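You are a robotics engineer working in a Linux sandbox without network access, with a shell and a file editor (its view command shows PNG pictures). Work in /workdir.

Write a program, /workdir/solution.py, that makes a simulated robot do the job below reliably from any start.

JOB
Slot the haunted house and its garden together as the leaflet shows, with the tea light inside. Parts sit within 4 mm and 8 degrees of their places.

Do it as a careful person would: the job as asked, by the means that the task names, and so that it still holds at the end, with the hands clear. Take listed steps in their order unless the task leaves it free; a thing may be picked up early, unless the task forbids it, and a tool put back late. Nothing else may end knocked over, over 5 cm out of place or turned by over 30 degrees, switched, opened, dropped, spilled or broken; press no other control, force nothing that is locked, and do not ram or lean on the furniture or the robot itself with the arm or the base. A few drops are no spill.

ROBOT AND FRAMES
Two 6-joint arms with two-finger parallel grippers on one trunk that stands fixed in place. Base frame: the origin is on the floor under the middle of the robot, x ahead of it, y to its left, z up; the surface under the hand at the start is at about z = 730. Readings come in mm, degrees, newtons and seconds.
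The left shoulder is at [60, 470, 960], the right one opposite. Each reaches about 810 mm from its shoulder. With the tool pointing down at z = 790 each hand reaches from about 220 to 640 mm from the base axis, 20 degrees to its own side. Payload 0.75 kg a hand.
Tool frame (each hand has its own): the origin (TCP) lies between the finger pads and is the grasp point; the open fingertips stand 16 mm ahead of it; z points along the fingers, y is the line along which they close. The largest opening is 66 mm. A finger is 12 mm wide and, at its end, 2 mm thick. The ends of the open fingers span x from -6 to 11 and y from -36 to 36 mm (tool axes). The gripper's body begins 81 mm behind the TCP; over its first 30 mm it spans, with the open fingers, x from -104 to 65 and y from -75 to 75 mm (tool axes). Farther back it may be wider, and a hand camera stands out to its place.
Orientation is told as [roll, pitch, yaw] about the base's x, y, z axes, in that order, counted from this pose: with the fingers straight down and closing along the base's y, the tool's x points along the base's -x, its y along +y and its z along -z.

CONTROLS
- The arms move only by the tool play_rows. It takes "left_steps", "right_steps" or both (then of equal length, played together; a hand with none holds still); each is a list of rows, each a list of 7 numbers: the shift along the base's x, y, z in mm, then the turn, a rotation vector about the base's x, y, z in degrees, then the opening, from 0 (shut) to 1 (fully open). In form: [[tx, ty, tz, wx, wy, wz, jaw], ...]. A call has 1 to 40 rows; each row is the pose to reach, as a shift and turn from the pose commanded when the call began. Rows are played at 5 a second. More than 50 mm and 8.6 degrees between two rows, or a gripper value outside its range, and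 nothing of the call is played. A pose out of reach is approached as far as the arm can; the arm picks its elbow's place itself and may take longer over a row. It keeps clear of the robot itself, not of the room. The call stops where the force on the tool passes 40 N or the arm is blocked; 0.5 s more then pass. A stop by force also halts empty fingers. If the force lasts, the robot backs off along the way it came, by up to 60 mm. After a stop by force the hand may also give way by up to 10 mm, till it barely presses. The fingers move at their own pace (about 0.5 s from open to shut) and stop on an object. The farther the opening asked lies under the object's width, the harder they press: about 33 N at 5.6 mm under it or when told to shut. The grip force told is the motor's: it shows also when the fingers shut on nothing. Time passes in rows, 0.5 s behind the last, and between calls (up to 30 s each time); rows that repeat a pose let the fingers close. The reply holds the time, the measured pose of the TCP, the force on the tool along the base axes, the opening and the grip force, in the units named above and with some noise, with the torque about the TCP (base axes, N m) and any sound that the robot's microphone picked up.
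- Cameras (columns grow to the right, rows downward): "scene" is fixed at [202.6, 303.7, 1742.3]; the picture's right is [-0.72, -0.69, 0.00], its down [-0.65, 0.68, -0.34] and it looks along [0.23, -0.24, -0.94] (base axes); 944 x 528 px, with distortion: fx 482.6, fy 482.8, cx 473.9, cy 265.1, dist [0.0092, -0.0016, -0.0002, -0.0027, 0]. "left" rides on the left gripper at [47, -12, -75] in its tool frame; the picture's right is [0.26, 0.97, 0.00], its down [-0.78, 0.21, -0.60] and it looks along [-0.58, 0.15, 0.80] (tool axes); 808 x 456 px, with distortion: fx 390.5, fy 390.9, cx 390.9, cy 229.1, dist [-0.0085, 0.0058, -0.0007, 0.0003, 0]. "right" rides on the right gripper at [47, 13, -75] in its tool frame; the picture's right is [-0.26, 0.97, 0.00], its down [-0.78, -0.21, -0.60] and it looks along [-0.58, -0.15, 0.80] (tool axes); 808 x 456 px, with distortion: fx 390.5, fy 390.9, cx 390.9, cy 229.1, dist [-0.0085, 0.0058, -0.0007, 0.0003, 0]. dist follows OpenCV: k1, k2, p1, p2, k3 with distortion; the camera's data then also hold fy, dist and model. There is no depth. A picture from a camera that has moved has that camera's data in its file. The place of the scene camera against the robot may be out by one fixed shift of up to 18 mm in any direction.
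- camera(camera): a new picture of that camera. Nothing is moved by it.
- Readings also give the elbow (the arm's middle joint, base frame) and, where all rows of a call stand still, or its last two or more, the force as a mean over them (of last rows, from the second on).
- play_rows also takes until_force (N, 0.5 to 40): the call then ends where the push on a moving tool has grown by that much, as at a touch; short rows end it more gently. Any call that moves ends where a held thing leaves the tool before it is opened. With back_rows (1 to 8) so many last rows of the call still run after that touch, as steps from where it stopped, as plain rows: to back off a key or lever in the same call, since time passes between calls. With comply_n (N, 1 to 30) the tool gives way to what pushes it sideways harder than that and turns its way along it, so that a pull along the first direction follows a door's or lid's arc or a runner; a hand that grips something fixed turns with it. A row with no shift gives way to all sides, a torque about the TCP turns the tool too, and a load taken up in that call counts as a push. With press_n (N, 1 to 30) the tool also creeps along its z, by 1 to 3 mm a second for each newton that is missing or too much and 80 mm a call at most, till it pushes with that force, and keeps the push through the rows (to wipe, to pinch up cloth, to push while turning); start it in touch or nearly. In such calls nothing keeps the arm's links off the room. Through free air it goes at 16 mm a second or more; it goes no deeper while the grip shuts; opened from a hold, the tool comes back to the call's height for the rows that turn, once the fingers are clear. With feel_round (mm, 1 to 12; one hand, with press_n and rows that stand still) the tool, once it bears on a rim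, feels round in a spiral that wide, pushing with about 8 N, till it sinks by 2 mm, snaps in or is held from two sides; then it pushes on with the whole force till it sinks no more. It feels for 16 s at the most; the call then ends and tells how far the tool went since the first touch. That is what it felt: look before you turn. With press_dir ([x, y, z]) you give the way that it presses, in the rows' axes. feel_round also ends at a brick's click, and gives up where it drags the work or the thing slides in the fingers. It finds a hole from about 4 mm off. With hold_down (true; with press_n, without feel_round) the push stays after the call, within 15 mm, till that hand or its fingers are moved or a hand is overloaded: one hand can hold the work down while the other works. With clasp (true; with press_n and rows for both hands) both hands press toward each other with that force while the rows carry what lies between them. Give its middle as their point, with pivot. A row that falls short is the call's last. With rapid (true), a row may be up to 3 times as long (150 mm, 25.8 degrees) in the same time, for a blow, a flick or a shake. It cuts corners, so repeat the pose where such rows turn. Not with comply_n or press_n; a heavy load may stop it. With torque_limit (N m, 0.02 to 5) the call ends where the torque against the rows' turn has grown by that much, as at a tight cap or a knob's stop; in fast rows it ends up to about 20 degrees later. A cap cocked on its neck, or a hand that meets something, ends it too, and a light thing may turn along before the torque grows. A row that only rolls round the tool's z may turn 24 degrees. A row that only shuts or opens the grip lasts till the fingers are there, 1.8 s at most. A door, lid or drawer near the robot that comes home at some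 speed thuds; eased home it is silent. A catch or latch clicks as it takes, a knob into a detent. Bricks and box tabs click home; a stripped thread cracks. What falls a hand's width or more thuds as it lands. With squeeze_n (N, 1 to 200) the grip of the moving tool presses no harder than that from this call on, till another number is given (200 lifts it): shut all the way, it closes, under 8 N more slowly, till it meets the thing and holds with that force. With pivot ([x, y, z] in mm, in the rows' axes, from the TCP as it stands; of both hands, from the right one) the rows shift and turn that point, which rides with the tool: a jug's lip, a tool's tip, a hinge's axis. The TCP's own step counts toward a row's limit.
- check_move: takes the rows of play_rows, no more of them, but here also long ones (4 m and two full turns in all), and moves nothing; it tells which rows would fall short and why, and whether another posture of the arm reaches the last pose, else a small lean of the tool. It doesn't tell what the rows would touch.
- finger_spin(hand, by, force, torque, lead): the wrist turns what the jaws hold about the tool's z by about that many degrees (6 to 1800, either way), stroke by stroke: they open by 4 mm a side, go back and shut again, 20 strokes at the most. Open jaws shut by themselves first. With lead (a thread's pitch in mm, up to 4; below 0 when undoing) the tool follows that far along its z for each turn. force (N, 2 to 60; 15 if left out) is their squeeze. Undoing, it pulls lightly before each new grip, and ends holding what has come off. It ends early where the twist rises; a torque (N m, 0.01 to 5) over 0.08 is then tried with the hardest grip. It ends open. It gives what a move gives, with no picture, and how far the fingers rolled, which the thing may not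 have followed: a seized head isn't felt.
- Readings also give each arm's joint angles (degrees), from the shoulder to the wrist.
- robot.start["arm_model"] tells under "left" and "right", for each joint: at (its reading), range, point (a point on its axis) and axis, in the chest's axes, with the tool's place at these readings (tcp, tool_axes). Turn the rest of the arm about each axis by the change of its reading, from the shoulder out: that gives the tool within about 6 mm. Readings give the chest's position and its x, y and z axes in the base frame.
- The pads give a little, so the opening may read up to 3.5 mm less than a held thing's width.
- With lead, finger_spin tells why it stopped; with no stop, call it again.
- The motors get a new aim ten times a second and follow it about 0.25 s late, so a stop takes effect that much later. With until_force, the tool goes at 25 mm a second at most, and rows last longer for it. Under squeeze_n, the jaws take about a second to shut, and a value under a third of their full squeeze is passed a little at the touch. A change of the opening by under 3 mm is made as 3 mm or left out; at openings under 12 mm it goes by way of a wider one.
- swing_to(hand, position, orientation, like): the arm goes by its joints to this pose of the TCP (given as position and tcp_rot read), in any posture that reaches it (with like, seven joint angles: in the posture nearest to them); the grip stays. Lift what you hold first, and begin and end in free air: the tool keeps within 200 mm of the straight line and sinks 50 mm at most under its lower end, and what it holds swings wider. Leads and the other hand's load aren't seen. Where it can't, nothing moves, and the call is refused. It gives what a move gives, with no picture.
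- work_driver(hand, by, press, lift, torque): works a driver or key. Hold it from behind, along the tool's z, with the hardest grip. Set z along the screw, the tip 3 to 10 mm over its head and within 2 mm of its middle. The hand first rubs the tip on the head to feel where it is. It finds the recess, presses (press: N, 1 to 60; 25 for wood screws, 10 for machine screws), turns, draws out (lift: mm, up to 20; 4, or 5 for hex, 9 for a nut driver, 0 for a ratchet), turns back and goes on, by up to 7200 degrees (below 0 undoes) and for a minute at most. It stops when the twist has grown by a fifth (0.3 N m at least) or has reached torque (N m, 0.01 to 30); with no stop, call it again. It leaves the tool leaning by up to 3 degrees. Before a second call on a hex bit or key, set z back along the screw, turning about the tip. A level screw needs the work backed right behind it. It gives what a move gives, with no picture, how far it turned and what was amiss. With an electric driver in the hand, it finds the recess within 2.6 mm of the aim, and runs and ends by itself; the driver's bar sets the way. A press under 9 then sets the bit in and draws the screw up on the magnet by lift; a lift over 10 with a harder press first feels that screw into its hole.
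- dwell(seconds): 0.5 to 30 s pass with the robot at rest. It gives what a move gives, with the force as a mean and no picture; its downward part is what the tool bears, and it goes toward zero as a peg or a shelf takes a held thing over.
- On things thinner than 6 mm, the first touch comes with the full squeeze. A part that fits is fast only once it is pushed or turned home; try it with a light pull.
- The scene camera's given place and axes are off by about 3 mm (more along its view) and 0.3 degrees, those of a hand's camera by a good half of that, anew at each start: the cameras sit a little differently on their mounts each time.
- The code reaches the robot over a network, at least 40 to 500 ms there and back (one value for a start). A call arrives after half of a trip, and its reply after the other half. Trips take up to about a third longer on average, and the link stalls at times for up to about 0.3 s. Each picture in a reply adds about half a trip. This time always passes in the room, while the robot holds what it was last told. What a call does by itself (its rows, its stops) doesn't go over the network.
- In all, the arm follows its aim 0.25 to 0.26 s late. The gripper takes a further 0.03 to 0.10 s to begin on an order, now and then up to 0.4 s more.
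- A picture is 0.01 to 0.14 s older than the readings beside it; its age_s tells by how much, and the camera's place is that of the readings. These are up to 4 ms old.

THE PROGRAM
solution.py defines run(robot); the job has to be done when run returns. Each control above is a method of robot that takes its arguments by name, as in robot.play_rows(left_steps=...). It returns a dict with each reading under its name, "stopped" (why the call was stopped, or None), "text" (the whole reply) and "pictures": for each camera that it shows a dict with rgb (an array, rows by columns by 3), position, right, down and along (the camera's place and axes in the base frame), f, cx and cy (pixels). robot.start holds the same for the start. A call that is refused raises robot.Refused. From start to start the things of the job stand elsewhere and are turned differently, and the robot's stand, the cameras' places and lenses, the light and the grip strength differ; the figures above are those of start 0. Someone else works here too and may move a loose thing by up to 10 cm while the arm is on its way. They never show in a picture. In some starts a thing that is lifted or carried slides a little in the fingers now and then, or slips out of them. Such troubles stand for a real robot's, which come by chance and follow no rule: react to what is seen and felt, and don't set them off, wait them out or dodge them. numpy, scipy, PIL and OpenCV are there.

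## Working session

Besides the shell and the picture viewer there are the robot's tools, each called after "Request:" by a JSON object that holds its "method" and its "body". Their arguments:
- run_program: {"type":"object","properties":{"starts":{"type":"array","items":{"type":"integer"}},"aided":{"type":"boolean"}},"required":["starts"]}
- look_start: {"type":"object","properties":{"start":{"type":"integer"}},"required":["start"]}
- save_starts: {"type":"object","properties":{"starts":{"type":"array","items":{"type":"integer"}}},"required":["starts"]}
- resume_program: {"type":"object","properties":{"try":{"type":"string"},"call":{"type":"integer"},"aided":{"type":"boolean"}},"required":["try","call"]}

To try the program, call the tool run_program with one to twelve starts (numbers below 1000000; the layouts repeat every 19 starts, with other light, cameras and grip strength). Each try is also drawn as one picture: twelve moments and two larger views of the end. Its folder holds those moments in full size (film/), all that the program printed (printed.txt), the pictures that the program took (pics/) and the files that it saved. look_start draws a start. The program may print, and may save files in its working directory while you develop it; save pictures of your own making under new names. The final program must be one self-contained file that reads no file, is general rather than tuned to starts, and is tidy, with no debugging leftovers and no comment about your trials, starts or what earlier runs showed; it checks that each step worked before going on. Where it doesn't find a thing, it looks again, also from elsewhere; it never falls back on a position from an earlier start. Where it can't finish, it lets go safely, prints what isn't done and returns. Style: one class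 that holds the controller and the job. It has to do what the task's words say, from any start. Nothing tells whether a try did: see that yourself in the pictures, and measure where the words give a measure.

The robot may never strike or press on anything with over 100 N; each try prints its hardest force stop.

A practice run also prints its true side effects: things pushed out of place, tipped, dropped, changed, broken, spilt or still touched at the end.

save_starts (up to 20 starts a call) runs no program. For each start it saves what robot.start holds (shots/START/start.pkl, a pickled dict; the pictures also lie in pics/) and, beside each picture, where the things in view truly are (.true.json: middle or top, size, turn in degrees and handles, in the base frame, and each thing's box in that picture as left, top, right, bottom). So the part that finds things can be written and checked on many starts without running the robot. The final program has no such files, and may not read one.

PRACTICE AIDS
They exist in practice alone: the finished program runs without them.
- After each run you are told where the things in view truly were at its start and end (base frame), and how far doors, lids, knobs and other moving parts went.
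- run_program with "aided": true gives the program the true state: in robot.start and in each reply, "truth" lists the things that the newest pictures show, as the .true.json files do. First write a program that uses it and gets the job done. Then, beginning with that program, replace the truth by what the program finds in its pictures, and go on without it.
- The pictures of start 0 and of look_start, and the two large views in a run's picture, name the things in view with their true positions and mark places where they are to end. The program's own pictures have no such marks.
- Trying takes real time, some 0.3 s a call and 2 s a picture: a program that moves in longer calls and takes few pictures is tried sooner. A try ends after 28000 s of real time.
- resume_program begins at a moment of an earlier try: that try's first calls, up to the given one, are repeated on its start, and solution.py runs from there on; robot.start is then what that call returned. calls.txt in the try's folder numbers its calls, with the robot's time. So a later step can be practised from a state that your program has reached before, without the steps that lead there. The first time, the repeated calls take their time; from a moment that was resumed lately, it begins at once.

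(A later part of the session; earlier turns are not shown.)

```bash
cd /workdir; cat src/d_vision.py src/e_space.py
```

```text
# -------------------------------------------------------------------- vision

TILE = 90.0
TONE_AXES = np.array([[0.7, 6.5, 0], [0.7, -6.5, -4.5], [0.7, 0, 4.5]], np.float32)


def tone(rgb):
    """Colour in units in which light and shade count for little."""
    return np.log(np.asarray(rgb, np.float32) + 22) @ TONE_AXES


def likeness(a, b):
    gap = a - b
    return np.nan_to_num((1 + np.einsum("...k,...k", gap, gap) / 4) ** -2)


def lit(colours, rise):
    """The tones of faces whose normals point upward by that share."""
    return tone(colours * np.interp(rise, (-1, 0, 1), (0.42, 0.6, 1.0))[..., None])


def make_view(picture, pose, gain, robot_bodies):
    """A picture with its camera's frame, and with the blocks of the robot in that frame."""
    lens = np.array([[picture["f"], 0, picture["cx"]], [0, picture["fy"], picture["cy"]], Z])
    plain = cv2.undistort(np.asarray(picture["rgb"]), lens, np.array(picture["dist"], float))
    rgb = cv2.GaussianBlur(plain.astype(np.float32), (0, 0), 0.6) / np.float32(gain)
    return frame("view", None, pose, lens=lens, rgb=rgb, tones=tone(rgb),
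                 size=np.array(rgb.shape[1::-1]), screens=screens_for(pose, robot_bodies))


def screens_for(pose, robot_bodies):
    screens = [planes @ inverse(world(body)) @ pose
               for body in robot_bodies for planes in body.shape.blocks]
    return [planes for planes in screens if planes[:, 3].max() > 2]


def pixels(view, points):
    seen = carry(inverse(world(view)), points)
    depth = np.maximum(seen[..., 2:], 1e-3)
    return seen[..., :2] / depth * np.diag(view.lens)[:2] + view.lens[:2, 2]


def in_frame(view, spots, border=4):
    return ((spots > border) & (spots < view.size - border)).all(-1)


def behind_block(eye, points, planes, margin):
    """Whether the lines from the eye to the points pass through a convex block."""
    start = planes[:, :3] @ eye + planes[:, 3] - margin
    end = points @ planes[:, :3].T + planes[:, 3] - margin
    with np.errstate(all="ignore"):
        share = start / (start - end)
    entry = np.where((start > 0) & (end <= 0), share, 0).max(1)
    leave = np.where((start <= 0) & (end > 0), share, 1).min(1)
    return (entry < leave) & ~((start > 0) & (end > 0)).any(1)


def behind_sheet(eye, points, sheet, margin):
    hidden = np.zeros(len(points), bool)
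    for face in (-CARD / 2, CARD / 2):
        with np.errstate(all="ignore"):
            share = (face - eye[1]) / (points[:, 1] - eye[1])
            hit = eye + share[:, None] * (points - eye)
        short = (share > 0) & ((1 - share) * length(points - eye) > 0.6)
        hidden |= short & (on_sheet(sheet, hit[:, 0], hit[:, 2]) > -margin)
    return hidden


def hidden_by_things(eye, points, things, own=None):
    hidden, rays = np.zeros(len(points), bool), unit(points - eye)
    for thing in things:
        pose, model = world(thing), thing.shape
        to_middle = carry(pose, model.middle) - eye
        near = (rays @ to_middle) ** 2 > to_middle @ to_middle - (model.radius + 2) ** 2
        near &= ~hidden
        if near.any():
            back, margin = inverse(pose), -0.3 if thing is own else 0.7
            ends = carry(back, eye), carry(back, points[near])
            for planes in model.blocks:
                hidden[near] |= behind_block(*ends, planes, margin)
            if model.sheet is not None:
                hidden[near] |= behind_sheet(*ends, model.sheet, margin)
    return hidden


def hidden_by_robot(view, points):
    seen, hidden = carry(inverse(world(view)), points), np.zeros(len(points), bool)
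    for planes in view.screens:
        hidden |= behind_block(0 * Z, seen, planes, 0.5)
    return hidden


def expected_edges(view, thing, things):
    """The edge points of a thing that a view should show, with the tones on both sides."""
    model, pose, camera = thing.shape, world(thing), world(view)
    points, focal = carry(pose, model.points), view.lens[0, 0]
    to_eye = carry(inverse(pose), camera[:3, 3]) - model.points
    distance = length(to_eye)
    facing = np.einsum("nsk,nk->ns", model.normals, to_eye) / distance[:, None]
    wide = (facing > 0.06) & (facing * model.breadths * focal / distance[:, None] > 2.2)
    tones = np.where(wide[..., None], lit(model.colours, model.normals @ pose[2, :3]), np.nan)
    spots = pixels(view, points)
    along = pixels(view, carry(pose, model.points + model.along)) - spots
    stretch = length(along)
    keep = np.flatnonzero(
        ~np.isnan(tones).all((1, 2)) & (likeness(tones[:, 0], tones[:, 1]) < 0.7)
        & (stretch * distance / focal > 0.25) & in_frame(view, spots))
    keep = keep[~hidden_by_robot(view, points[keep])]
    keep = keep[~hidden_by_things(camera[:3, 3], points[keep], things, thing)]
    return Record(view=view, thing=thing, points=model.points[keep], spots=spots[keep],
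                  across=along[keep, ::-1] * (-1, 1) / stretch[keep, None],
                  tones=tones[keep].astype(np.float32), weight=np.minimum(1, stretch[keep]))


def sample(image, spots):
    spots = spots.astype(np.float32)
    return cv2.remap(image, spots[..., 0], spots[..., 1], cv2.INTER_LINEAR,
                     borderMode=cv2.BORDER_REPLICATE)


def contrast(tones, before, after):
    """How much better the tones on the two sides of an edge fit than they would if swapped."""
    left, right = tones[..., 0, :], tones[..., 1, :]
    known = np.maximum(1, (~np.isnan(tones[..., 0])).sum(-1))
    return (likeness(before, left) - likeness(after, left)
            + likeness(after, right) - likeness(before, right)) / known


def match_edges(edges, reach):
    """Seeks each edge point across its edge, up to so many pixels off."""
    offsets = np.arange(-reach - 1.5, reach + 1.6, 0.5)
    rgb = sample(edges.view.rgb, edges.spots[:, None] + edges.across[:, None] * offsets[:, None])
    tones, offsets = tone(rgb), offsets[3:-3]
    slope = length(rgb[:, 4:-2] - rgb[:, 2:-4])
    peak = np.zeros(slope.shape, bool)
    peak[:, 1:-1] = (slope[:, 1:-1] >= slope[:, :-2]) & (slope[:, 1:-1] > slope[:, 2:])
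    score = peak * (slope > 3) * contrast(edges.tones[:, None], tones[:, :-6], tones[:, 6:])
    best = np.clip((score * (1 - 0.3 * (offsets / reach) ** 2)).argmax(1), 1, len(offsets) - 2)
    rows = np.arange(len(best))
    before, top, after = (slope[rows, best + k] for k in (-1, 0, 1))
    fine = np.clip(0.25 * (before - after) / (before - 2 * top + after - 1e-6), -0.5, 0.5)
    edges.found = edges.spots + edges.across * (offsets[best] + fine)[:, None]
    edges.matched = score[rows, best] > 0.12


def evenly(count, most):
    return np.linspace(0, count - 1, min(most, count)).astype(int)


def edge_scores(view, spots, across, tones, gap):
    """How well edges fit at each of several sets of spots."""
    before, after = (sample(view.tones, spots + side * gap * across) for side in (-1, 1))
    return (contrast(tones, before, after) * in_frame(view, spots)).mean(-1)


def best_offset(view, edge_sets, reach):
    """The shift in the picture at which the expected edges fit best."""
    spots, across, tones = (np.concatenate([getattr(edges, key) for edges in edge_sets])
                            for key in ("spots", "across", "tones"))
    best, pitch, some = np.zeros(2), max(1.0, reach / 12), evenly(len(spots), 200)
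    for span, step in ((reach, pitch), (pitch, 1.0))[:1 + (pitch > 1)]:
        offsets = best + grid(*[np.arange(-span, span + 0.1, step)] * 2)
        scores = edge_scores(view, spots[some] + offsets[:, None], across[some], tones[some],
                             1 + step / 2)
        best = offsets[scores.argmax()]
    return best


def edge_equations(edges, nodes):
    """How far each edge point misses, and how steps of the free frames would move it."""
    view, camera = edges.view, world(edges.view)
    points = carry(world(edges.thing), edges.points)
    seen = carry(inverse(camera), points)
    edges.miss = ((edges.found - pixels(view, points)) * edges.across).sum(1)
    across = edges.across * np.diag(view.lens)[:2]
    pull = np.c_[across, -(across * seen[:, :2]).sum(1) / seen[:, 2]] / seen[:, 2:]
    slopes = np.zeros((len(points), len(nodes), 6))
    for k, node in enumerate(nodes):
        sign = rides_on(edges.thing, node) - rides_on(view, node)
        if sign:
            pose = world(node)
            local = pull @ camera[:3, :3].T @ pose[:3, :3]
            lever = np.radians(np.cross(carry(inverse(pose), points), local))
            slopes[:, k] = sign * np.c_[local, lever]
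    return slopes.reshape(len(points), -1)


def fit(views, targets, things, free, search=0, reaches=(6, 4, 2.5, 2)):
    """Moves the free frames until the targets' edges lie on those in the views.

    free lists (frame, how far it may be out along and about its own axes).
    """
    nodes, starts = [node for node, _ in free], [node.local for node, _ in free]
    prior = np.concatenate([doubt for _, doubt in free]).astype(float) ** -2
    for stage, reach in enumerate(reaches):
        edge_sets = []
        for view in views:
            shown = [expected_edges(view, thing, things) for thing in targets]
            shown = [edges for edges in shown if len(edges.spots)]
            for _, group in itertools.groupby(shown, lambda edges: id(root_of(edges.thing))):
                group = list(group)
                wide = search and not stage and sum(len(edges.spots) for edges in group) > 25
                offset = best_offset(view, group, search) if wide else 0
                for edges in group:
                    edges.spots = edges.spots + offset
                    match_edges(edges, reach)
            edge_sets += shown
        for repeat in range(4):
            scale = search if search and not stage and not repeat else max(0.5, reach / 4)
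            gone = [step_of(inverse(start) @ node.local) for start, node in zip(starts, nodes)]
            information, pull = np.diag(prior), -prior * np.concatenate(gone)
            for edges in edge_sets:
                slopes = edge_equations(edges, nodes)
                weight = edges.matched * edges.weight / (1 + (edges.miss / scale) ** 2)
                information += slopes.T @ (slopes * weight[:, None])
                pull += slopes.T @ (weight * edges.miss)
            for node, step in zip(nodes, np.linalg.solve(information, pull).reshape(-1, 6)):
                node.local = node.local @ moved(step)
    return Record(edges=edge_sets, information=information)


def agreement(result, thing, view=None):
    """How many of the expected edge points of a thing, or of all, a fit found, and their share."""
    hits = [edges.matched & (np.abs(edges.miss) < 1.1) for edges in result.edges
            if (thing is None or edges.thing is thing) and (view is None or edges.view is view)]
    count = sum(int(hit.sum()) for hit in hits)
    return count, count / max(1, sum(map(len, hits)))


def rating_of(result, thing):
    """From 0 to 1: how surely a fit of one thing has found it, and pinned it both ways."""
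    count, share = agreement(result, thing)
    flat = world(thing)[:2, :3]
    pinned = np.linalg.eigvalsh(flat @ result.information[:3, :3] @ flat.T).min()
    return share * min(1, count / 55, pinned / 10)


def foreseen_doubt(view, targets, things, free):
    """How unsure the first free frame would be after a fit to a view, in mm."""
    information = np.diag(np.concatenate([doubt for _, doubt in free]).astype(float) ** -2)
    for thing in targets:
        edges = expected_edges(view, thing, things)
        if len(edges.spots):
            edges.found = edges.spots
            slopes = edge_equations(edges, [node for node, _ in free])
            information += slopes.T @ (slopes * edges.weight[:, None])
    return np.sqrt(np.diag(inverse(information))[:6] @ (1, 1, 1, 0.4, 0.4, 0.4))


def sightings(view, thing, things, tiles, attitudes, key):
    """The likeliest pose of a thing on each tile and in each attitude, with its score."""
    model, found = thing.shape, []
    pitch = max(3.0, model.radius / 25)
    shifts = grid(*[np.arange(-TILE / 2, TILE / 2 + 1, pitch)] * 2, [0])
    if key is not None:
        keyed = np.maximum(*(likeness(view.tones, lit(np.array(key), rise)) for rise in (0, 1))) > 0.5
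    for tile in tiles:
        middle = tile + carry(attitudes[0], model.middle)
        spot, scale = pixels(view, middle), view.lens[0, 0] / length(middle - world(view)[:3, 3])
        if not in_frame(view, spot, -scale * TILE / 3):
            continue
        if key is not None:
            low, high = (np.clip(spot + side * scale * TILE * 0.7, 0, view.size).astype(int)
                         for side in (-1, 1))
            if keyed[low[1]:high[1], low[0]:high[0]].sum() < (scale * model.radius / 9) ** 2:
                continue
        vacant = np.ones(len(shifts), bool)
        for other in things:
            vacant &= distance_to(other.shape, carry(inverse(world(other)), middle + shifts)) > 5
        for attitude in attitudes if vacant.any() else ():
            thing.local = shift(tile) @ attitude
            edges = expected_edges(view, thing, things + [thing])
            if len(edges.spots) > 20:
                some = evenly(len(edges.spots), 60)
                spots = pixels(view, carry(thing.local, edges.points[some]) + shifts[vacant, None])
                scores = edge_scores(view, spots, edges.across[some], edges.tones[some],
                                     0.5 + 0.7 * pitch * scale)
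                found.append((scores.max() * np.sqrt(edges.weight.sum()),
                              shift(shifts[vacant][scores.argmax()]) @ thing.local))
    return sorted(found, key=lambda sighting: -sighting[0])


# ---------------------------------------------------------- parts and grasps

ROOMY = 60.0


def distance_to(model, points):
    """About how far points of a model's frame lie outside it."""
    points = points.astype(np.float32)
    gaps = [functools.reduce(np.maximum, (points @ plane[:3] + plane[3]
                                          for plane in planes.astype(np.float32)))
            for planes in model.blocks]
    if model.sheet is not None:
        beside = -on_sheet(model.sheet, points[..., 0], points[..., 2])
        gaps.append(np.hypot(np.maximum(np.abs(points[..., 1]) - CARD / 2, 0), np.maximum(beside, 0)))
    return functools.reduce(np.minimum, gaps)


def gaps_between(model, poses, obstacles, enough=ROOMY):
    """For each pose of a model, its distance from the nearest obstacle, up to enough."""
    gaps = np.full(len(poses), float(enough))
    for obstacle in obstacles:
        relative = inverse(world(obstacle)) @ poses
        distance = distance_to(obstacle.shape, carry(relative, model.middle[None])[:, 0])
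        near = np.flatnonzero((distance < model.radius + gaps) & (gaps > 0))
        for chunk in np.array_split(near, 1 + len(near) // 200) if len(near) else ():
            distance = distance_to(obstacle.shape, carry(relative[chunk], model.centres))
            bound = np.minimum(gaps[chunk], (distance + model.reaches).min(1))
            rows, bunches = np.nonzero(distance - model.reaches < bound[:, None])
            found = distance_to(obstacle.shape, carry(relative[chunk[rows]], model.bunches[bunches]))
            np.minimum.at(gaps, chunk[rows], (found - model.paddings[bunches]).min(-1))
    return gaps


def floor_at(z):
    below = Record(blocks=[np.array([[0, 0, 1, 0]])], sheet=None)
    return frame("floor", None, shift(z * Z), shape=below)


def crowding(hands, rise, opening, obstacles):
    """A cost for how near a gripper comes to things as it rises from each pose."""
    gaps = np.full(len(hands), 11.5)
    for height in np.linspace(0, rise, 2 + int(rise / 25)):
        free = gaps > 0
        gaps[free] = np.minimum(gaps[free], gaps_between(
            gripper(opening), shift(height * Z) @ hands[free], obstacles, 11.5))
    return np.where(gaps > 0, 12 / (np.abs(gaps) + 0.5) - 1, np.inf)


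def awkwardness(side, hands, rise):
    """A cost for an arm's postures as it rises from each pose."""
    low, high = (strain(joints_for(side, shift(height * Z) @ hands)) for height in (0, rise))
    return low + 0.3 * high + (angle_between(hands[:, :3, 2], -Z) / 50) ** 2


def varied(poses, costs, count):
    """The indices of the cheapest poses, leaving out those much like a cheaper one."""
    order = np.argsort(costs)[:np.isfinite(costs).sum()]
    cells = np.c_[poses[order, :3, 3] / 10, poses[order, :3, 2] * 5, poses[order, :3, 0]].round()
    return order[np.sort(np.unique(cells, axis=0, return_index=True)[1])][:count]


def grasps_at(points, yaws, bite, leans=np.arange(0, 360, 5)):
    """Tool poses round closing axes that pass through points; the tips reach bite beyond."""
    approach = turn(Y, leans) @ TOOL_DOWN @ shift((-2.5, 0, bite - FINGERTIP))
    axes = shift(np.array(points, float))[:, None] @ turn(Z, np.array(yaws, float))
    return (axes[:, :, None] @ approach).reshape(-1, 4, 4)


def card_grasps(model):
    """The grasps by a card's faces that have enough of it between the pads, and their costs."""
    pitch = max(4.0, model.radius / 12)
    points = grid(np.arange(-13, 14) * pitch, [0], np.arange(-4, 115, pitch))
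    grasps = grasps_at(points[on_sheet(model.sheet, points[:, 0], points[:, 2]) > 1], [0], 5)

    def covered(across, along):
        spots = carry(grasps, grid(across, [0], along))
        return (on_sheet(model.sheet, spots[..., 0], spots[..., 2]) > 0).mean(1)

    pads, tips = covered((-2.5, 2.5, 7.5), range(-3, 16, 3)), covered((-2.5, 2.5, 7.5), (10, 14))
    good = (pads > 0.48) & (tips > 0.8) & (covered([2.5], (-10, -30)) == 0)
    centres = carry(grasps, [(2.5, 0, 8)])[:, 0]
    costs = 5 * (1 - pads) ** 2 + length(centres - model.middle) / 80 + np.abs(centres[:, 0]) / 25
    return grasps[good], costs[good]


def kind(model, turns, width, grasps, costs=0, key=None):
    """What parts of one kind share. It looks alike after each of so many turns about its z."""
    opening = min(FULL_OPENING, round(width + 16))
    free = gaps_between(gripper(opening), grasps, [frame("part", shape=model)], 8) > 5
    foot = np.abs(model.cloud[model.cloud[:, 2] < 1 - TAB, 0]).max(initial=0) * (width == CARD)
    return Record(shape=model, turns=turn(Z, np.arange(turns) * 360 / turns), width=width, key=key,
                  opening=opening, snug=round(width + 5), foot=foot, grasps=grasps[free],
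                  costs=(costs + np.zeros(len(grasps)))[free])


def kinds():
    def stacked(heights, yaws=(0,), bite=6):
        return grasps_at([(0, 0, z) for z in heights], yaws, bite)

    found = {name: kind(model, 2, CARD, *card_grasps(model)) for name, model in cards().items()}
    found["tea light"] = kind(tea_light(), 24, 36, stacked((12, 14), bite=5), np.repeat((0, 0.7), 72))
    found["roof"] = kind(roof(), 2, 20, stacked((74, 78), (0, 90), 8), key=BRICK)
    found["tower"] = kind(tower(), 4, 36, stacked(range(20, 105, 12), bite=9), key=YELLOW)
    found["cap"] = kind(cap(), 4, 44.4, stacked((6, 8)), key=ORANGE)
    leans = np.arange(-40, 41, 5)
    rims = np.vstack([grasps_at([(-142.25, 50, -1.5)], (90, 270), 3.5, leans),
                      grasps_at([(-116, 84.25, -1.5)], (0, 180), 3.5, leans)])
    found["base"] = Record(shape=garden(), turns=turn(Z, [0.0]), width=15.5, key=GREEN, opening=46,
                           snug=46, grasps=rims, costs=np.zeros(len(rims)))
    return found


def is_card(thing):
    return thing.shape.sheet is not None


def give_of(part, seated):
    """How a grasp may be off a part's true pose: a card leans in its slot, a loose solid
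    swivels in the closing fingers."""
    if is_card(part):
        return about(-TAB / 2 * Z, turn(X, np.array([0, -2.5, 2.5])))
    return turn(Z, np.array([0.0] if seated or len(part.kind.turns) != 4 else [0, -14, 14]))


def step(name, on, place, yaw, depth, numbers=itertools.count()):
    """A part, what it is set on, its place there, and how far it slides into that place."""
    return Record(name=name, on=on, place=shift(place) @ turn(Z, yaw), depth=depth,
                  number=next(numbers))


LEAFLET = [
    step("tea light", "base", (-15, 38, -3), 0, 3),
    step("window wall", "base", (-15, 72, 0), 0, TAB),
    step("door wall", "base", (-15, 4, 0), 0, TAB),
    step("side wall", "base", (-57, 38, 0), 90, 46),
    step("side wall", "base", (27, 38, 0), 90, 46),
    step("roof", "base", (-15, 38, 55.5), 0, 12),
    step("bat", "roof", (0, 0, 84.4), 0, TAB),
    step("tower", "base", (-116, 50, -9), 0, 9),
    step("cap", "tower", (0, 0, 114), 0, 10),
    step("black tree", "base", (98, 52, 0), 0, TAB),
    step("brown tree", "black tree", (0, 0, 0), 90, 102),
    step("gravestone", "base", (56, -38, 0), 0, TAB),
    step("gravestone", "base", (116, -38, 0), 0, TAB),
    step("pumpkin", "base", (-62, -38, 0), 0, TAB),
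    step("ghost", "base", (-118, -38, 0), 0, TAB),
    step("fence", "base", (-95, -82, 0), 0, TAB),
    step("fence", "base", (84, -82, 0), 0, TAB),
]
```

```bash
cd /workdir; cat src/f_job.py
```

```text
# ------------------------------------------------------------------- the job

TABLE_HEIGHT, MAT = 730.0, 9.0
BACKED_OFF, PADS = shift(-36 * Z), shift((2.5, 0, 8))
LIFT, HOVER, NUDGE, DETOUR = 30.0, 13.0, 42.0, 6.0
# How far a frame may be out before a fit: along its three axes, then about them.
BOARD_PLAY = np.array([4, 4, 3, 0.7, 0.7, 2])
LOOSE_PLAY = np.array([6, 6, 6, 1.5, 1.5, 6])
SLOTTED_PLAY = np.array([1.5, 1.5, 1, 2, 0.7, 1])
GRIP_PLAY = np.array([4, 1, 4, 0.7, 5, 0.7])
GIVEN_PLAY = np.array([2, 2, 2, 0.5, 0.5, 0.5])
OWN_VIEW_PLAY = np.array([0.5, 0.5, 0.5, 0.15, 0.15, 0.15])
OTHER_VIEW_PLAY = np.array([3, 3, 3, 0.7, 0.7, 0.7])
# Joint offsets, joint flex per N m, and the camera's seat on its mount.
CALIBRATION_PLAY = np.array([0.7, 1.2, 1.2, 1.5, 1.5, 3, 0.01, 0.15, 0.3, 0.7, 0.7, 0.01,
                             1.2, 1.2, 1.2, 0.15, 0.15, 0.15])


class HouseBuilder:
    """The controller of both arms, and the job. A step that goes wrong raises RuntimeError."""

    def __init__(self, robot):
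        self.robot, self.random, self.kinds = robot, np.random.default_rng(0), kinds()
        self.arms = [self.make_arm(side) for side in MIRROR]
        self.arms[0].other, self.arms[1].other = self.arms[::-1]
        self.note(robot.start)
        self.things, self.set_parts = [], {}
        self.base, self.floor = self.new_part("base", BOARD_PLAY), floor_at(TABLE_HEIGHT + 150)

    def make_arm(self, side):
        picture, hand = self.robot.start["pictures"][side], frame(side + " hand")
        mount = inverse(read_pose(self.robot.start, side)) @ picture_pose(picture)
        blank = make_view(picture, mount, 1, [])
        return Record(hand=hand, side=side, grip=frame("grip", hand, PADS), held=None, command=None,
                      opening=FULL_OPENING, read_mount=mount, mount=mount, gain=np.ones(3),
                      lens=blank.lens, size=blank.size, calibration=np.zeros(18),
                      lag=np.zeros((2, 6)))

    # ---- moving

    def locate(self, arm, read):
        arm.read = joints_for(arm.side, read)
        arm.joints = arm.read + joint_errors(arm.side, arm.calibration, arm.read)
        arm.hand.local = tool_pose(arm.side, arm.joints)

    def note(self, reply):
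        for arm in self.arms:
            self.locate(arm, read_pose(reply, arm.side))
            arm.width = reply[arm.side + "_grip_width"]

    def lag_of(self, arm, joints, ways):
        return joint_lag(arm.side, joints, ways) + arm.lag[0] + ways * arm.lag[1]

    def take_command(self, arm):
        """Commands the pose that the arm rests in, so that rows have a known origin."""
        arm.command = tool_pose(arm.side, arm.read - self.lag_of(arm, arm.read, 0))
        angles = Rotation.from_matrix((arm.command @ TOOL_DOWN)[:3, :3]).as_euler("xyz", degrees=True)
        try:
            self.note(self.robot.swing_to(hand=arm.side, position=arm.command[:3, 3].tolist(),
                                          orientation=angles.tolist()))
        except self.robot.Refused:
            pass

    def send(self, arm, poses):
        """Plays commanded poses as rows, in as many calls as they need."""
        queue = []
        for start, end in zip([arm.command, *poses], poses):
            size = step_of(inverse(start) @ end)
            count = 1 + int(max(length(size[:3]) / 45, length(size[3:]) / 7))
            queue += list(between(start, end, np.arange(1, count + 1) / count))
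        while queue:
            batch = np.array(queue[:40])
            spins = step_of(batch @ inverse(arm.command))[:, 3:]
            count = np.argmax(np.r_[length(spins) > 120, True])
            rows = np.c_[batch[:, :3, 3] - arm.command[:3, 3], spins,
                         np.full(len(batch), arm.opening / FULL_OPENING)][:count]
            reply = self.robot.play_rows(**{arm.side + "_steps": rows.round(4).tolist()})
            self.note(reply)
            arm.command, queue = batch[count - 1], queue[count:]
            short = [key for key in reply if "out of reach" in key]
            if reply["stopped"] or short:
                self.take_command(arm)
                raise RuntimeError(f"the {arm.side} arm stopped: {reply['stopped'] or reply[short[0]]}")

    def follow(self, arm, path, touching=False):
        """Moves along true joint angles, one set a row, leading each joint by its lag."""
        if np.isnan(path).any():
            raise RuntimeError(f"the {arm.side} arm doesn't reach that far")
        path, ways = np.vstack([arm.joints, path]), [np.zeros(6)]
        for change in np.diff(path, axis=0):
            ways.append(np.clip(ways[-1] + change / 0.04, -1, 1))
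        ways[0] = 0.8 * ways[min(2, len(ways) - 1)]
        read = path - joint_errors(arm.side, arm.calibration, path)
        read = path - joint_errors(arm.side, arm.calibration, read)
        self.send(arm, tool_pose(arm.side, read - self.lag_of(arm, read, np.array(ways))))
        if not touching:
            miss = np.clip(arm.joints - path[-1], -0.5, 0.5) * (np.abs(ways[-1]) > 0.99)
            arm.lag += 0.2 * np.array([miss, miss * ways[-1]])

    def trace(self, arm, poses, touching=False):
        self.follow(arm, joints_for(arm.side, np.asarray(poses)), touching)

    def glide(self, arm, pose, pitch=4.0, touching=False):
        """Moves the hand straight to a pose, so many mm a row."""
        size = step_of(inverse(world(arm.hand)) @ pose)
        count = 1 + int(max(length(size[:3]), 2 * length(size[3:])) / pitch)
        shares = np.r_[np.arange(0.5, count), count] / count
        self.trace(arm, between(world(arm.hand), pose, shares), touching)

    def settle(self, arm, pose, tolerance, pitch=4.0):
        """Glides to a pose, and corrects till the readings agree with it."""
        for _ in range(4):
            self.glide(arm, pose, pitch)
            miss = step_of(inverse(pose) @ world(arm.hand))
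            if length(miss[:3]) < tolerance and length(miss[3:]) < 0.7 * tolerance:
                return

    def set_opening(self, arm, opening):
        if opening != arm.opening:
            arm.opening = opening
            self.send(arm, [arm.command])

    # ---- finding a way

    def bodies(self, arm, joints=None):
        joints = arm.joints if joints is None else joints
        return [frame("gripper", None, tool_pose(arm.side, joints), shape=gripper(round(arm.width))),
                frame("forearm", None, joint_frames(arm.side, joints)[2], shape=FOREARM_BULK)]

    def obstacles(self, but):
        return [self.floor] + [thing for thing in self.things if thing is not but]

    def in_hand(self, arm):
        return inverse(world(arm.hand)) @ world(arm.held)

    def clearance(self, arm, joints, obstacles, enough=ROOMY):
        hands = tool_pose(arm.side, joints)
        movers = [(gripper(round(arm.width)), hands),
                  (FOREARM_BULK, joint_frames(arm.side, joints)[2])]
        if arm.held:
            movers.append((arm.held.shape, hands @ self.in_hand(arm)))
        return np.min([gaps_between(model, poses, obstacles, enough) for model, poses in movers], axis=0)

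    def rows_through(self, arm, corners):
        """Joint angles along straight lines between postures, eased at both ends."""
        fine = np.vstack([np.linspace(a, b, 25) for a, b in zip(corners, corners[1:])])
        hands = tool_pose(arm.side, fine)
        sizes = step_of(inverse(hands[:-1]) @ hands[1:])
        efforts = np.max([length(sizes[:, :3]) / 32, length(sizes[:, 3:]) / 6.5,
                          np.abs(np.diff(fine, axis=0)).max(1) / 8], axis=0)
        done = np.r_[0, np.cumsum(efforts + 1e-6)]
        paces = np.r_[0.2, 0.5, np.ones(int(done[-1])), 0.6, 0.3, 0.1]
        marks = np.cumsum(paces) / paces.sum() * done[-1]
        return np.stack([np.interp(marks, done, angles) for angles in fine.T], axis=1)

    def find_path(self, arm, goal):
        """A free way to a posture: straight, or over poses above its two ends."""
        obstacles = self.obstacles(arm.held) + self.bodies(arm.other)
        ends = np.array([arm.joints, goal])
        hands, gaps = tool_pose(arm.side, ends), self.clearance(arm, ends, obstacles, 25)
        inward = unit((shoulder(arm.side) - hands[:, :3, 3]) * (1, 1, 0))
        best, best_slack = None, -8 if gaps[1] > 0 else 0
        for attempt in range(50 if gaps[1] > 0 else 0):
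            rises = self.random.uniform(0, 220, (2, 1)) if attempt > 4 else 40 * attempt
            offsets = rises * (Z + inward * self.random.uniform(0, 0.2 + attempt / 25, (2, 1)))
            vias = joints_for(arm.side, shift(offsets + self.random.normal(0, attempt, (2, 3))) @ hands)
            vias = vias[joint_room(vias) > -4]
            path = self.rows_through(arm, [arm.joints, *vias, goal])
            poses = tool_pose(arm.side, path)
            away = length(poses[:, None, :3, 3] - hands[:, :3, 3])
            wanted = np.minimum(25, (gaps + 0.3 * away).min(1))
            found = self.clearance(arm, path, obstacles, 25)
            slack = (found - wanted).min()
            if slack > -2:
                return path
            if slack > best_slack and found.min() > min(4, gaps.min() - 1):
                best, best_slack = path, slack
        return best

    def travel(self, arm, goal):
        """Goes to a posture by a free way; an idle other arm steps aside where it must."""
        if joint_room(goal) < -4:
            raise RuntimeError(f"the {arm.side} arm doesn't reach that far")
        idle = not arm.other.held
        crowded = idle and self.clearance(arm, goal[None], self.bodies(arm.other))[0] < 45
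        path = None if crowded else self.find_path(arm, goal)
        if path is None and idle:
            self.park(arm.other)
            path = self.find_path(arm, goal)
        if path is None:
            raise RuntimeError(f"the {arm.side} arm finds no free way")
        self.follow(arm, path)

    def park(self, arm):
        pose = shift((330, -340 * MIRROR[arm.side], 1040)) @ TOOL_DOWN
        path = self.find_path(arm, joints_for(arm.side, pose))
        if path is not None:
            self.follow(arm, path)

    # ---- looking

    def look(self, arm):
        picture = self.robot.camera(camera=arm.side)["pictures"][arm.side]
        self.locate(arm, picture_pose(picture) @ inverse(arm.read_mount))
        view = make_view(picture, world(arm.hand) @ arm.mount, arm.gain,
                         self.bodies(arm) + self.bodies(arm.other))
        view.side = arm.side
        return view

    def viewpoints(self, arm, focus, near, far, count=30):
        """Free postures with the camera on a point, the handiest first."""
        tries, spread = 4000, self.random.uniform
        outward = heading(focus - shoulder(arm.side))
        hands = (turn(Z, outward + spread(-80, 80, tries)) @ turn(Y, -spread(-20, 88, tries))
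                 @ TOOL_DOWN @ turn(Z, spread(-180, 180, tries)))
        sights = (hands @ arm.mount)[:, :3, :3] @ unit((0, -0.15, 1))
        hands[:, :3, 3] = focus - sights * spread(near, far, (tries, 1)) - hands[:, :3, :3] @ arm.mount[:3, 3]
        joints = joints_for(arm.side, hands)
        costs = strain(joints) + np.abs(joints - arm.joints).max(1) / 60 + spread(0, 2, tries)
        joints = joints[np.argsort(costs)[:min(8 * count, np.isfinite(costs).sum())]]
        joints = joints[self.clearance(arm, joints, self.obstacles(arm.held), 26) > 25]
        if arm.other.held:
            joints = joints[self.clearance(arm, joints, self.bodies(arm.other)) > 45]
        if not len(joints):
            raise RuntimeError(f"the {arm.side} camera gets no view")
        return joints[:count]

    def holder_of(self, thing):
        return next((arm for arm in self.arms if arm.held is thing), None)

    def freedom(self, thing):
        return (thing.parent, GRIP_PLAY) if self.holder_of(thing) else (thing, thing.play)

    def aim_at(self, arm, thing, anchors=(), near=130, far=260, then=None):
        """Takes the camera to where it will place a thing best, by itself or against anchors."""
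        def doubt(joints):
            view = self.foresee(arm, joints)
            free = [(thing, (3, 3, 3, 1, 3, 1))] + [(view, OTHER_VIEW_PLAY)] * bool(anchors)
            detour = np.abs(joints - arm.joints).max() + (0 if then is None else np.abs(joints - then).max())
            return foreseen_doubt(view, [thing, *anchors], self.things, free) + detour / 1200

        self.set_opening(arm, FULL_OPENING)
        focus = carry(world(thing), thing.shape.middle * (0.4 if anchors else 1))
        self.travel(arm, min(self.viewpoints(arm, focus, near, far), key=doubt))

    def measure(self, views, needed, around=(), search=16, free=None):
        """Fits things, with all on the same boards, to views; the first view sets the frame.
        Unless the pictures agree with the fit, all stays as it was."""
        roots = [root_of(thing) for thing in (*needed, *around)]
        targets = sorted((thing for thing in self.things if any(rides_on(thing, root) for root in roots)),
                         key=lambda thing: id(root_of(thing)))
        free = (free or [self.freedom(thing) for thing in targets]) + [
            (view, OWN_VIEW_PLAY if view.side == views[0].side else OTHER_VIEW_PLAY) for view in views[1:]]
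        before = [node.local for node, _ in free]
        result = fit(views, targets, self.things, free, search)
        good = all(count >= 20 and share > 0.45
                   for count, share in (agreement(result, thing) for thing in (*needed, None)))
        for (node, _), local in zip(free, before):
            if not good or not any(rides_on(thing, node) for thing in (*needed, *around)):
                node.local = local
        return result if good else None

    def recognise(self, thing, views, tiles, attitudes, key=None):
        """Puts a thing at its likeliest place in the views, and tells how well it fits there."""
        others, best = [other for other in self.things if not rides_on(other, thing)], (0, thing.local)
        found = sorted((sighting for view in views
                        for sighting in sightings(view, thing, others, tiles, attitudes, key)[:3]),
                       key=lambda sighting: -sighting[0])
        for _, thing.local in found[:3]:
            result = fit(views, [thing], others + [thing], [(thing, thing.play)], 0, (7, 5, 3, 2))
            best = max(best, (rating_of(result, thing), thing.local), key=lambda rated: rated[0])
        rating, thing.local = best
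        return rating

    def yaws(self, thing, span, around=0.0):
        """Turns about the upright, close enough together for the thing to be recognised."""
        reach = length(thing.shape.cloud[:, :2]).max()
        count = int(np.radians(span) * reach / (1.7 * max(3, thing.shape.radius / 25))) + 1
        return turn(Z, around + ((np.arange(count) + 0.5) / count - 0.5) * span)

    def bench_tiles(self, z):
        return grid(np.arange(220, 780, TILE), np.arange(-810, 811, TILE), [z])

    def foresee(self, arm, joints):
        """The view that a posture would give, without its picture."""
        camera = tool_pose(arm.side, joints) @ arm.mount
        return frame("view", None, camera, lens=arm.lens, size=arm.size, screens=screens_for(
            camera, self.bodies(arm, joints) + self.bodies(arm.other)))

    def shown_in(self, view, spots):
        """Whether a view shows spots on the bench whole, with the room above them."""
        eye = world(view)[:3, 3]
        around = (spots + np.array([(30, 0, 0), (-30, 0, 0), (0, 30, 0), (0, -30, 0), (0, 0, 70)])[:, None])
        around = around.reshape(-1, 3)
        clear = in_frame(view, pixels(view, around)) & ~hidden_by_robot(view, around)
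        return clear.reshape(5, -1).all(0) & (length(spots - eye) < 460)

    def survey_views(self, centre, reach=np.inf):
        """Pictures that cover the bench, from a centre outward."""
        unseen = grid(np.arange(270, 700, 42), np.arange(-660, 661, 44), [centre[2]])
        unseen = unseen[length(unseen - centre) < reach]
        while len(unseen):
            remoteness = length((unseen - centre) * (1, 0.7, 1))
            spot, worth = unseen[remoteness.argmin()], np.exp((remoteness.min() - remoteness) / 150)
            arm, seen = self.arms[int(spot[1] < 0)], length(unseen - spot) < 1
            try:
                self.set_opening(arm, FULL_OPENING)
                self.travel(arm, max(self.viewpoints(arm, spot, 290, 390, 40), key=lambda joints:
                                     worth @ self.shown_in(self.foresee(arm, joints), unseen)))
                view = self.look(arm)
                seen |= self.shown_in(view, unseen)
                yield view
            except RuntimeError:
                seen = length(unseen - spot) < 60
            unseen = unseen[~seen]

    # ---- finding the base, and calibrating the arms on it

    def find_base(self):
        top = TABLE_HEIGHT + MAT + SLAB
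        for view in self.survey_views(np.array([470, 0, top])):
            self.base.play = 3 * BOARD_PLAY
            if self.recognise(self.base, [view], self.bench_tiles(top), self.yaws(self.base, 360), GREEN) > 0.55:
                self.things.append(self.base)
                return
        raise RuntimeError("the base is nowhere to be seen")

    def sight_base(self, arm):
        """The base's pose in the camera, with its weights; None where it isn't seen well."""
        view, pose = self.look(arm), self.base.local
        attitudes = self.yaws(self.base, 16, heading(pose[:2, 0]))
        result = (self.recognise(self.base, [view], [pose[:3, 3]], attitudes) > 0.5
                  and self.measure([view], [self.base], search=0))
        seen, self.base.local = inverse(world(view)) @ self.base.local, pose
        if not result:
            return None
        lawn = carry(world(view) @ seen, grid(np.arange(-135, 140, 15), (-60, -15, 15, 90), [0]))
        lawn = pixels(view, lawn[~hidden_by_robot(view, lawn)])
        colour = np.median(sample(view.rgb, lawn[in_frame(view, lawn)][None])[0], axis=0)
        doubt = inverse(result.information) + np.diag((0.3, 0.3, 0.3, 0.08, 0.08, 0.08)) ** 2
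        return Record(arm=arm, read=arm.read, seen=seen, gain=arm.gain * colour / GREEN,
                      weights=np.linalg.cholesky(inverse(doubt)).T)

    def solve_calibration(self, sights):
        def base_at(values):
            return shift(values[36:39]) @ turn(Z, values[39])

        def misses(values):
            found = [values[:36] / np.tile(CALIBRATION_PLAY, 2),
                     [(values[38] - TABLE_HEIGHT - MAT - SLAB) / 3]]
            for arm, calibration in zip(self.arms, values[:36].reshape(2, 18)):
                own = [sight for sight in sights if sight.arm is arm]
                if own:
                    read, seen, weights = (np.array([getattr(sight, key) for sight in own])
                                           for key in ("read", "seen", "weights"))
                    cameras = (tool_pose(arm.side, read + joint_errors(arm.side, calibration, read))
                               @ arm.read_mount @ moved(calibration[12:]))
                    found.append((weights @ step_of(inverse(cameras @ seen) @ base_at(values))[..., None]).ravel())
            return np.concatenate(found)

        start = np.r_[self.arms[0].calibration, self.arms[1].calibration,
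                      self.base.local[:3, 3], heading(self.base.local[:2, 0])]
        values = least_squares(misses, start, loss="soft_l1", f_scale=2).x
        self.base.local = base_at(values)
        for arm, arm.calibration in zip(self.arms, values[:36].reshape(2, 18)):
            arm.mount = arm.read_mount @ moved(arm.calibration[12:])
            self.locate(arm, tool_pose(arm.side, arm.read))

    def calibrate(self):
        """Each camera looks at the base from postures as unlike as can be."""
        sights = []
        for arm in self.arms:
            tried, own = [], []
            while len(own) < 7:
                if len(tried) == 14:
                    raise RuntimeError(f"the {arm.side} camera doesn't see the base well")
                focus = carry(self.base.local, np.r_[self.random.uniform(-40, 40, 2), 0])
                choices = self.viewpoints(arm, focus, 200, 330, 80)
                choices = choices[(tool_pose(arm.side, choices) @ arm.mount)[:, 2, 2] < -0.6]
                novelty = np.min([length((choices - joints) * (2, 2, 2, 1, 1, 0.7))
                                  for joints in tried or [arm.joints]], axis=0)
                tried.append(choices[novelty.argmax() if tried else novelty.argmin()])
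                self.travel(arm, tried[-1])
                sight = self.sight_base(arm)
                if sight:
                    own.append(sight)
                    arm.gain = np.median([sight.gain for sight in own], axis=0)
                    self.solve_calibration(sights + own)
            sights += own
            self.park(arm)
        self.base.play = BOARD_PLAY
        self.mat, self.base.home = self.base.local[2, 3] - SLAB, self.base.local

    # ---- finding the parts

    def missing(self):
        names = [task.name for task in LEAFLET] + ["rack", "rack", "leaflet"]
        for thing in self.things:
            if thing.name in names:
                names.remove(thing.name)
        return names

    def new_part(self, name, play):
        return frame(name, shape=self.kinds[name].shape, kind=self.kinds[name], play=play)

    def find_cards(self, rack, views):
        """Takes the best fitting cards in a rack one by one, as the front ones hide others."""
        tiles = carry(rack.local, grid((-38, 38), (-76, 0, 76), [0]))
        while True:
            rated = []
            for name in dict.fromkeys(self.missing()):
                if name in self.kinds and self.kinds[name].shape.sheet is not None:
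                    part = self.new_part(name, SLOTTED_PLAY * (2, 2, 1, 1, 1, 1))
                    sunk = -10 - min(0, part.shape.cloud[:, 2].min() * 10 / TAB)
                    attitude = shift(sunk * Z) @ turn(Z, heading(rack.local[:2, 0]) + 90)
                    rated.append((self.recognise(part, views, tiles, [attitude]), part))
            count = len(self.things)
            for rating, part in sorted(rated, key=lambda pair: -pair[0]):
                spot = part.local[:3, 3]
                if rating > 0.55 and all(length((spot - world(other)[:3, 3])[:2]) > 35
                                         for other in self.things if other.parent is rack):
                    attach(part, rack)
                    part.play = SLOTTED_PLAY
                    self.things.append(part)
            if len(self.things) == count:
                return

    def read_rack(self, rack):
        """Looks at the faces of a rack's cards from two sides."""
        arm, views = self.arms[int(rack.local[1, 3] < 0)], []
        front = rack.local[:3, 0] * -np.sign(rack.local[0, 0])
        for sideways in (-0.3, 0.3):
            wanted = -(front + Z + sideways * rack.local[:3, 1])
            focus = carry(rack.local, 25 * Z)
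            choices = self.viewpoints(arm, focus, 240, 320, 80)
            cameras = tool_pose(arm.side, choices) @ arm.mount
            askew = angle_between(cameras[:, :3, 2], wanted) + 40 * (1 - np.abs(cameras[:, :3, 0] @ rack.local[:3, 1]))
            self.travel(arm, choices[askew.argmin()])
            views.append(self.look(arm))
        attitudes = self.yaws(rack, 10, heading(rack.local[:2, 0]))
        if self.recognise(rack, views, [rack.local[:3, 3]], attitudes) > 0.4:
            self.find_cards(rack, views)
        if not any(thing.parent is rack for thing in self.things):
            self.things.remove(rack)
        return views

    def resting_attitudes(self, part):
        low = part.shape.cloud[:, 2].min()
        upright = self.yaws(part, 360 / len(part.kind.turns)) @ shift(-low * Z)
        lying = turn(Z, np.arange(0, 360, 6)) @ shift((-57, 0, 18)) @ turn(Y, 90)
        return [upright] + [lying] * (part.name == "tower")

    def find_loose(self, name, view):
        """Seeks a thing that stands by itself in a view."""
        tiles = self.bench_tiles(self.mat - MAT / 2)
        if name == "leaflet":
            thing = frame(name, shape=leaflet(), play=3 * BOARD_PLAY)
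            tiles, searches = tiles[tiles[:, 0] > self.base.local[0, 3] + 100], [(self.yaws(thing, 16), None)]
        elif name == "rack":
            thing = frame(name, shape=slab(82.5, 120.5, WOOD, GRAIN), play=BOARD_PLAY)
            tiles, searches = self.bench_tiles(self.mat + SLAB), [(self.yaws(thing, 180), WOOD)]
        else:
            thing = self.new_part(name, LOOSE_PLAY)
            searches = [(attitudes, thing.kind.key) for attitudes in self.resting_attitudes(thing)]
        for attitudes, key in searches:
            if self.recognise(thing, [view], tiles, attitudes, key) > 0.5 and self.stands_free(thing):
                thing.home = thing.local
                self.things.append(thing)
                return thing
        return None

    def stands_free(self, thing):
        """Whether a thing lies clear of the boards, rather than in one of them."""
        boards = [other for other in self.things if other.name in ("base", "rack")]
        low = carry(thing.local, thing.shape.cloud)
        low = low[low[:, 2] < low[:, 2].min() + 2] * (1, 1, 0) + (self.mat + SLAB / 2) * Z
        return all((distance_to(board.shape, carry(inverse(board.local), low)) < -4).mean() < 0.3
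                   for board in boards)

    def survey(self):
        """Looks over the bench till every thing is found, and a second time if need be."""
        for _ in range(2):
            for first in self.survey_views(self.base.local[:3, 3] - SLAB * Z):
                views = [first]
                for view in views:
                    for name in reversed(self.missing()):
                        if name not in self.kinds or self.kinds[name].shape.sheet is None:
                            thing = self.find_loose(name, view)
                            if thing and name == "rack":
                                views += self.read_rack(thing)
                if all(name in self.kinds and self.kinds[name].shape.sheet is not None for name in self.missing()):
                    break
            for rack in [thing for thing in self.things if thing.name == "rack"] * 2:
                if self.missing():
                    self.read_rack(rack)
            if not self.missing():
                self.floor = floor_at(self.mat)
                return
        raise RuntimeError("nowhere to be seen: " + ", ".join(self.missing()))
```

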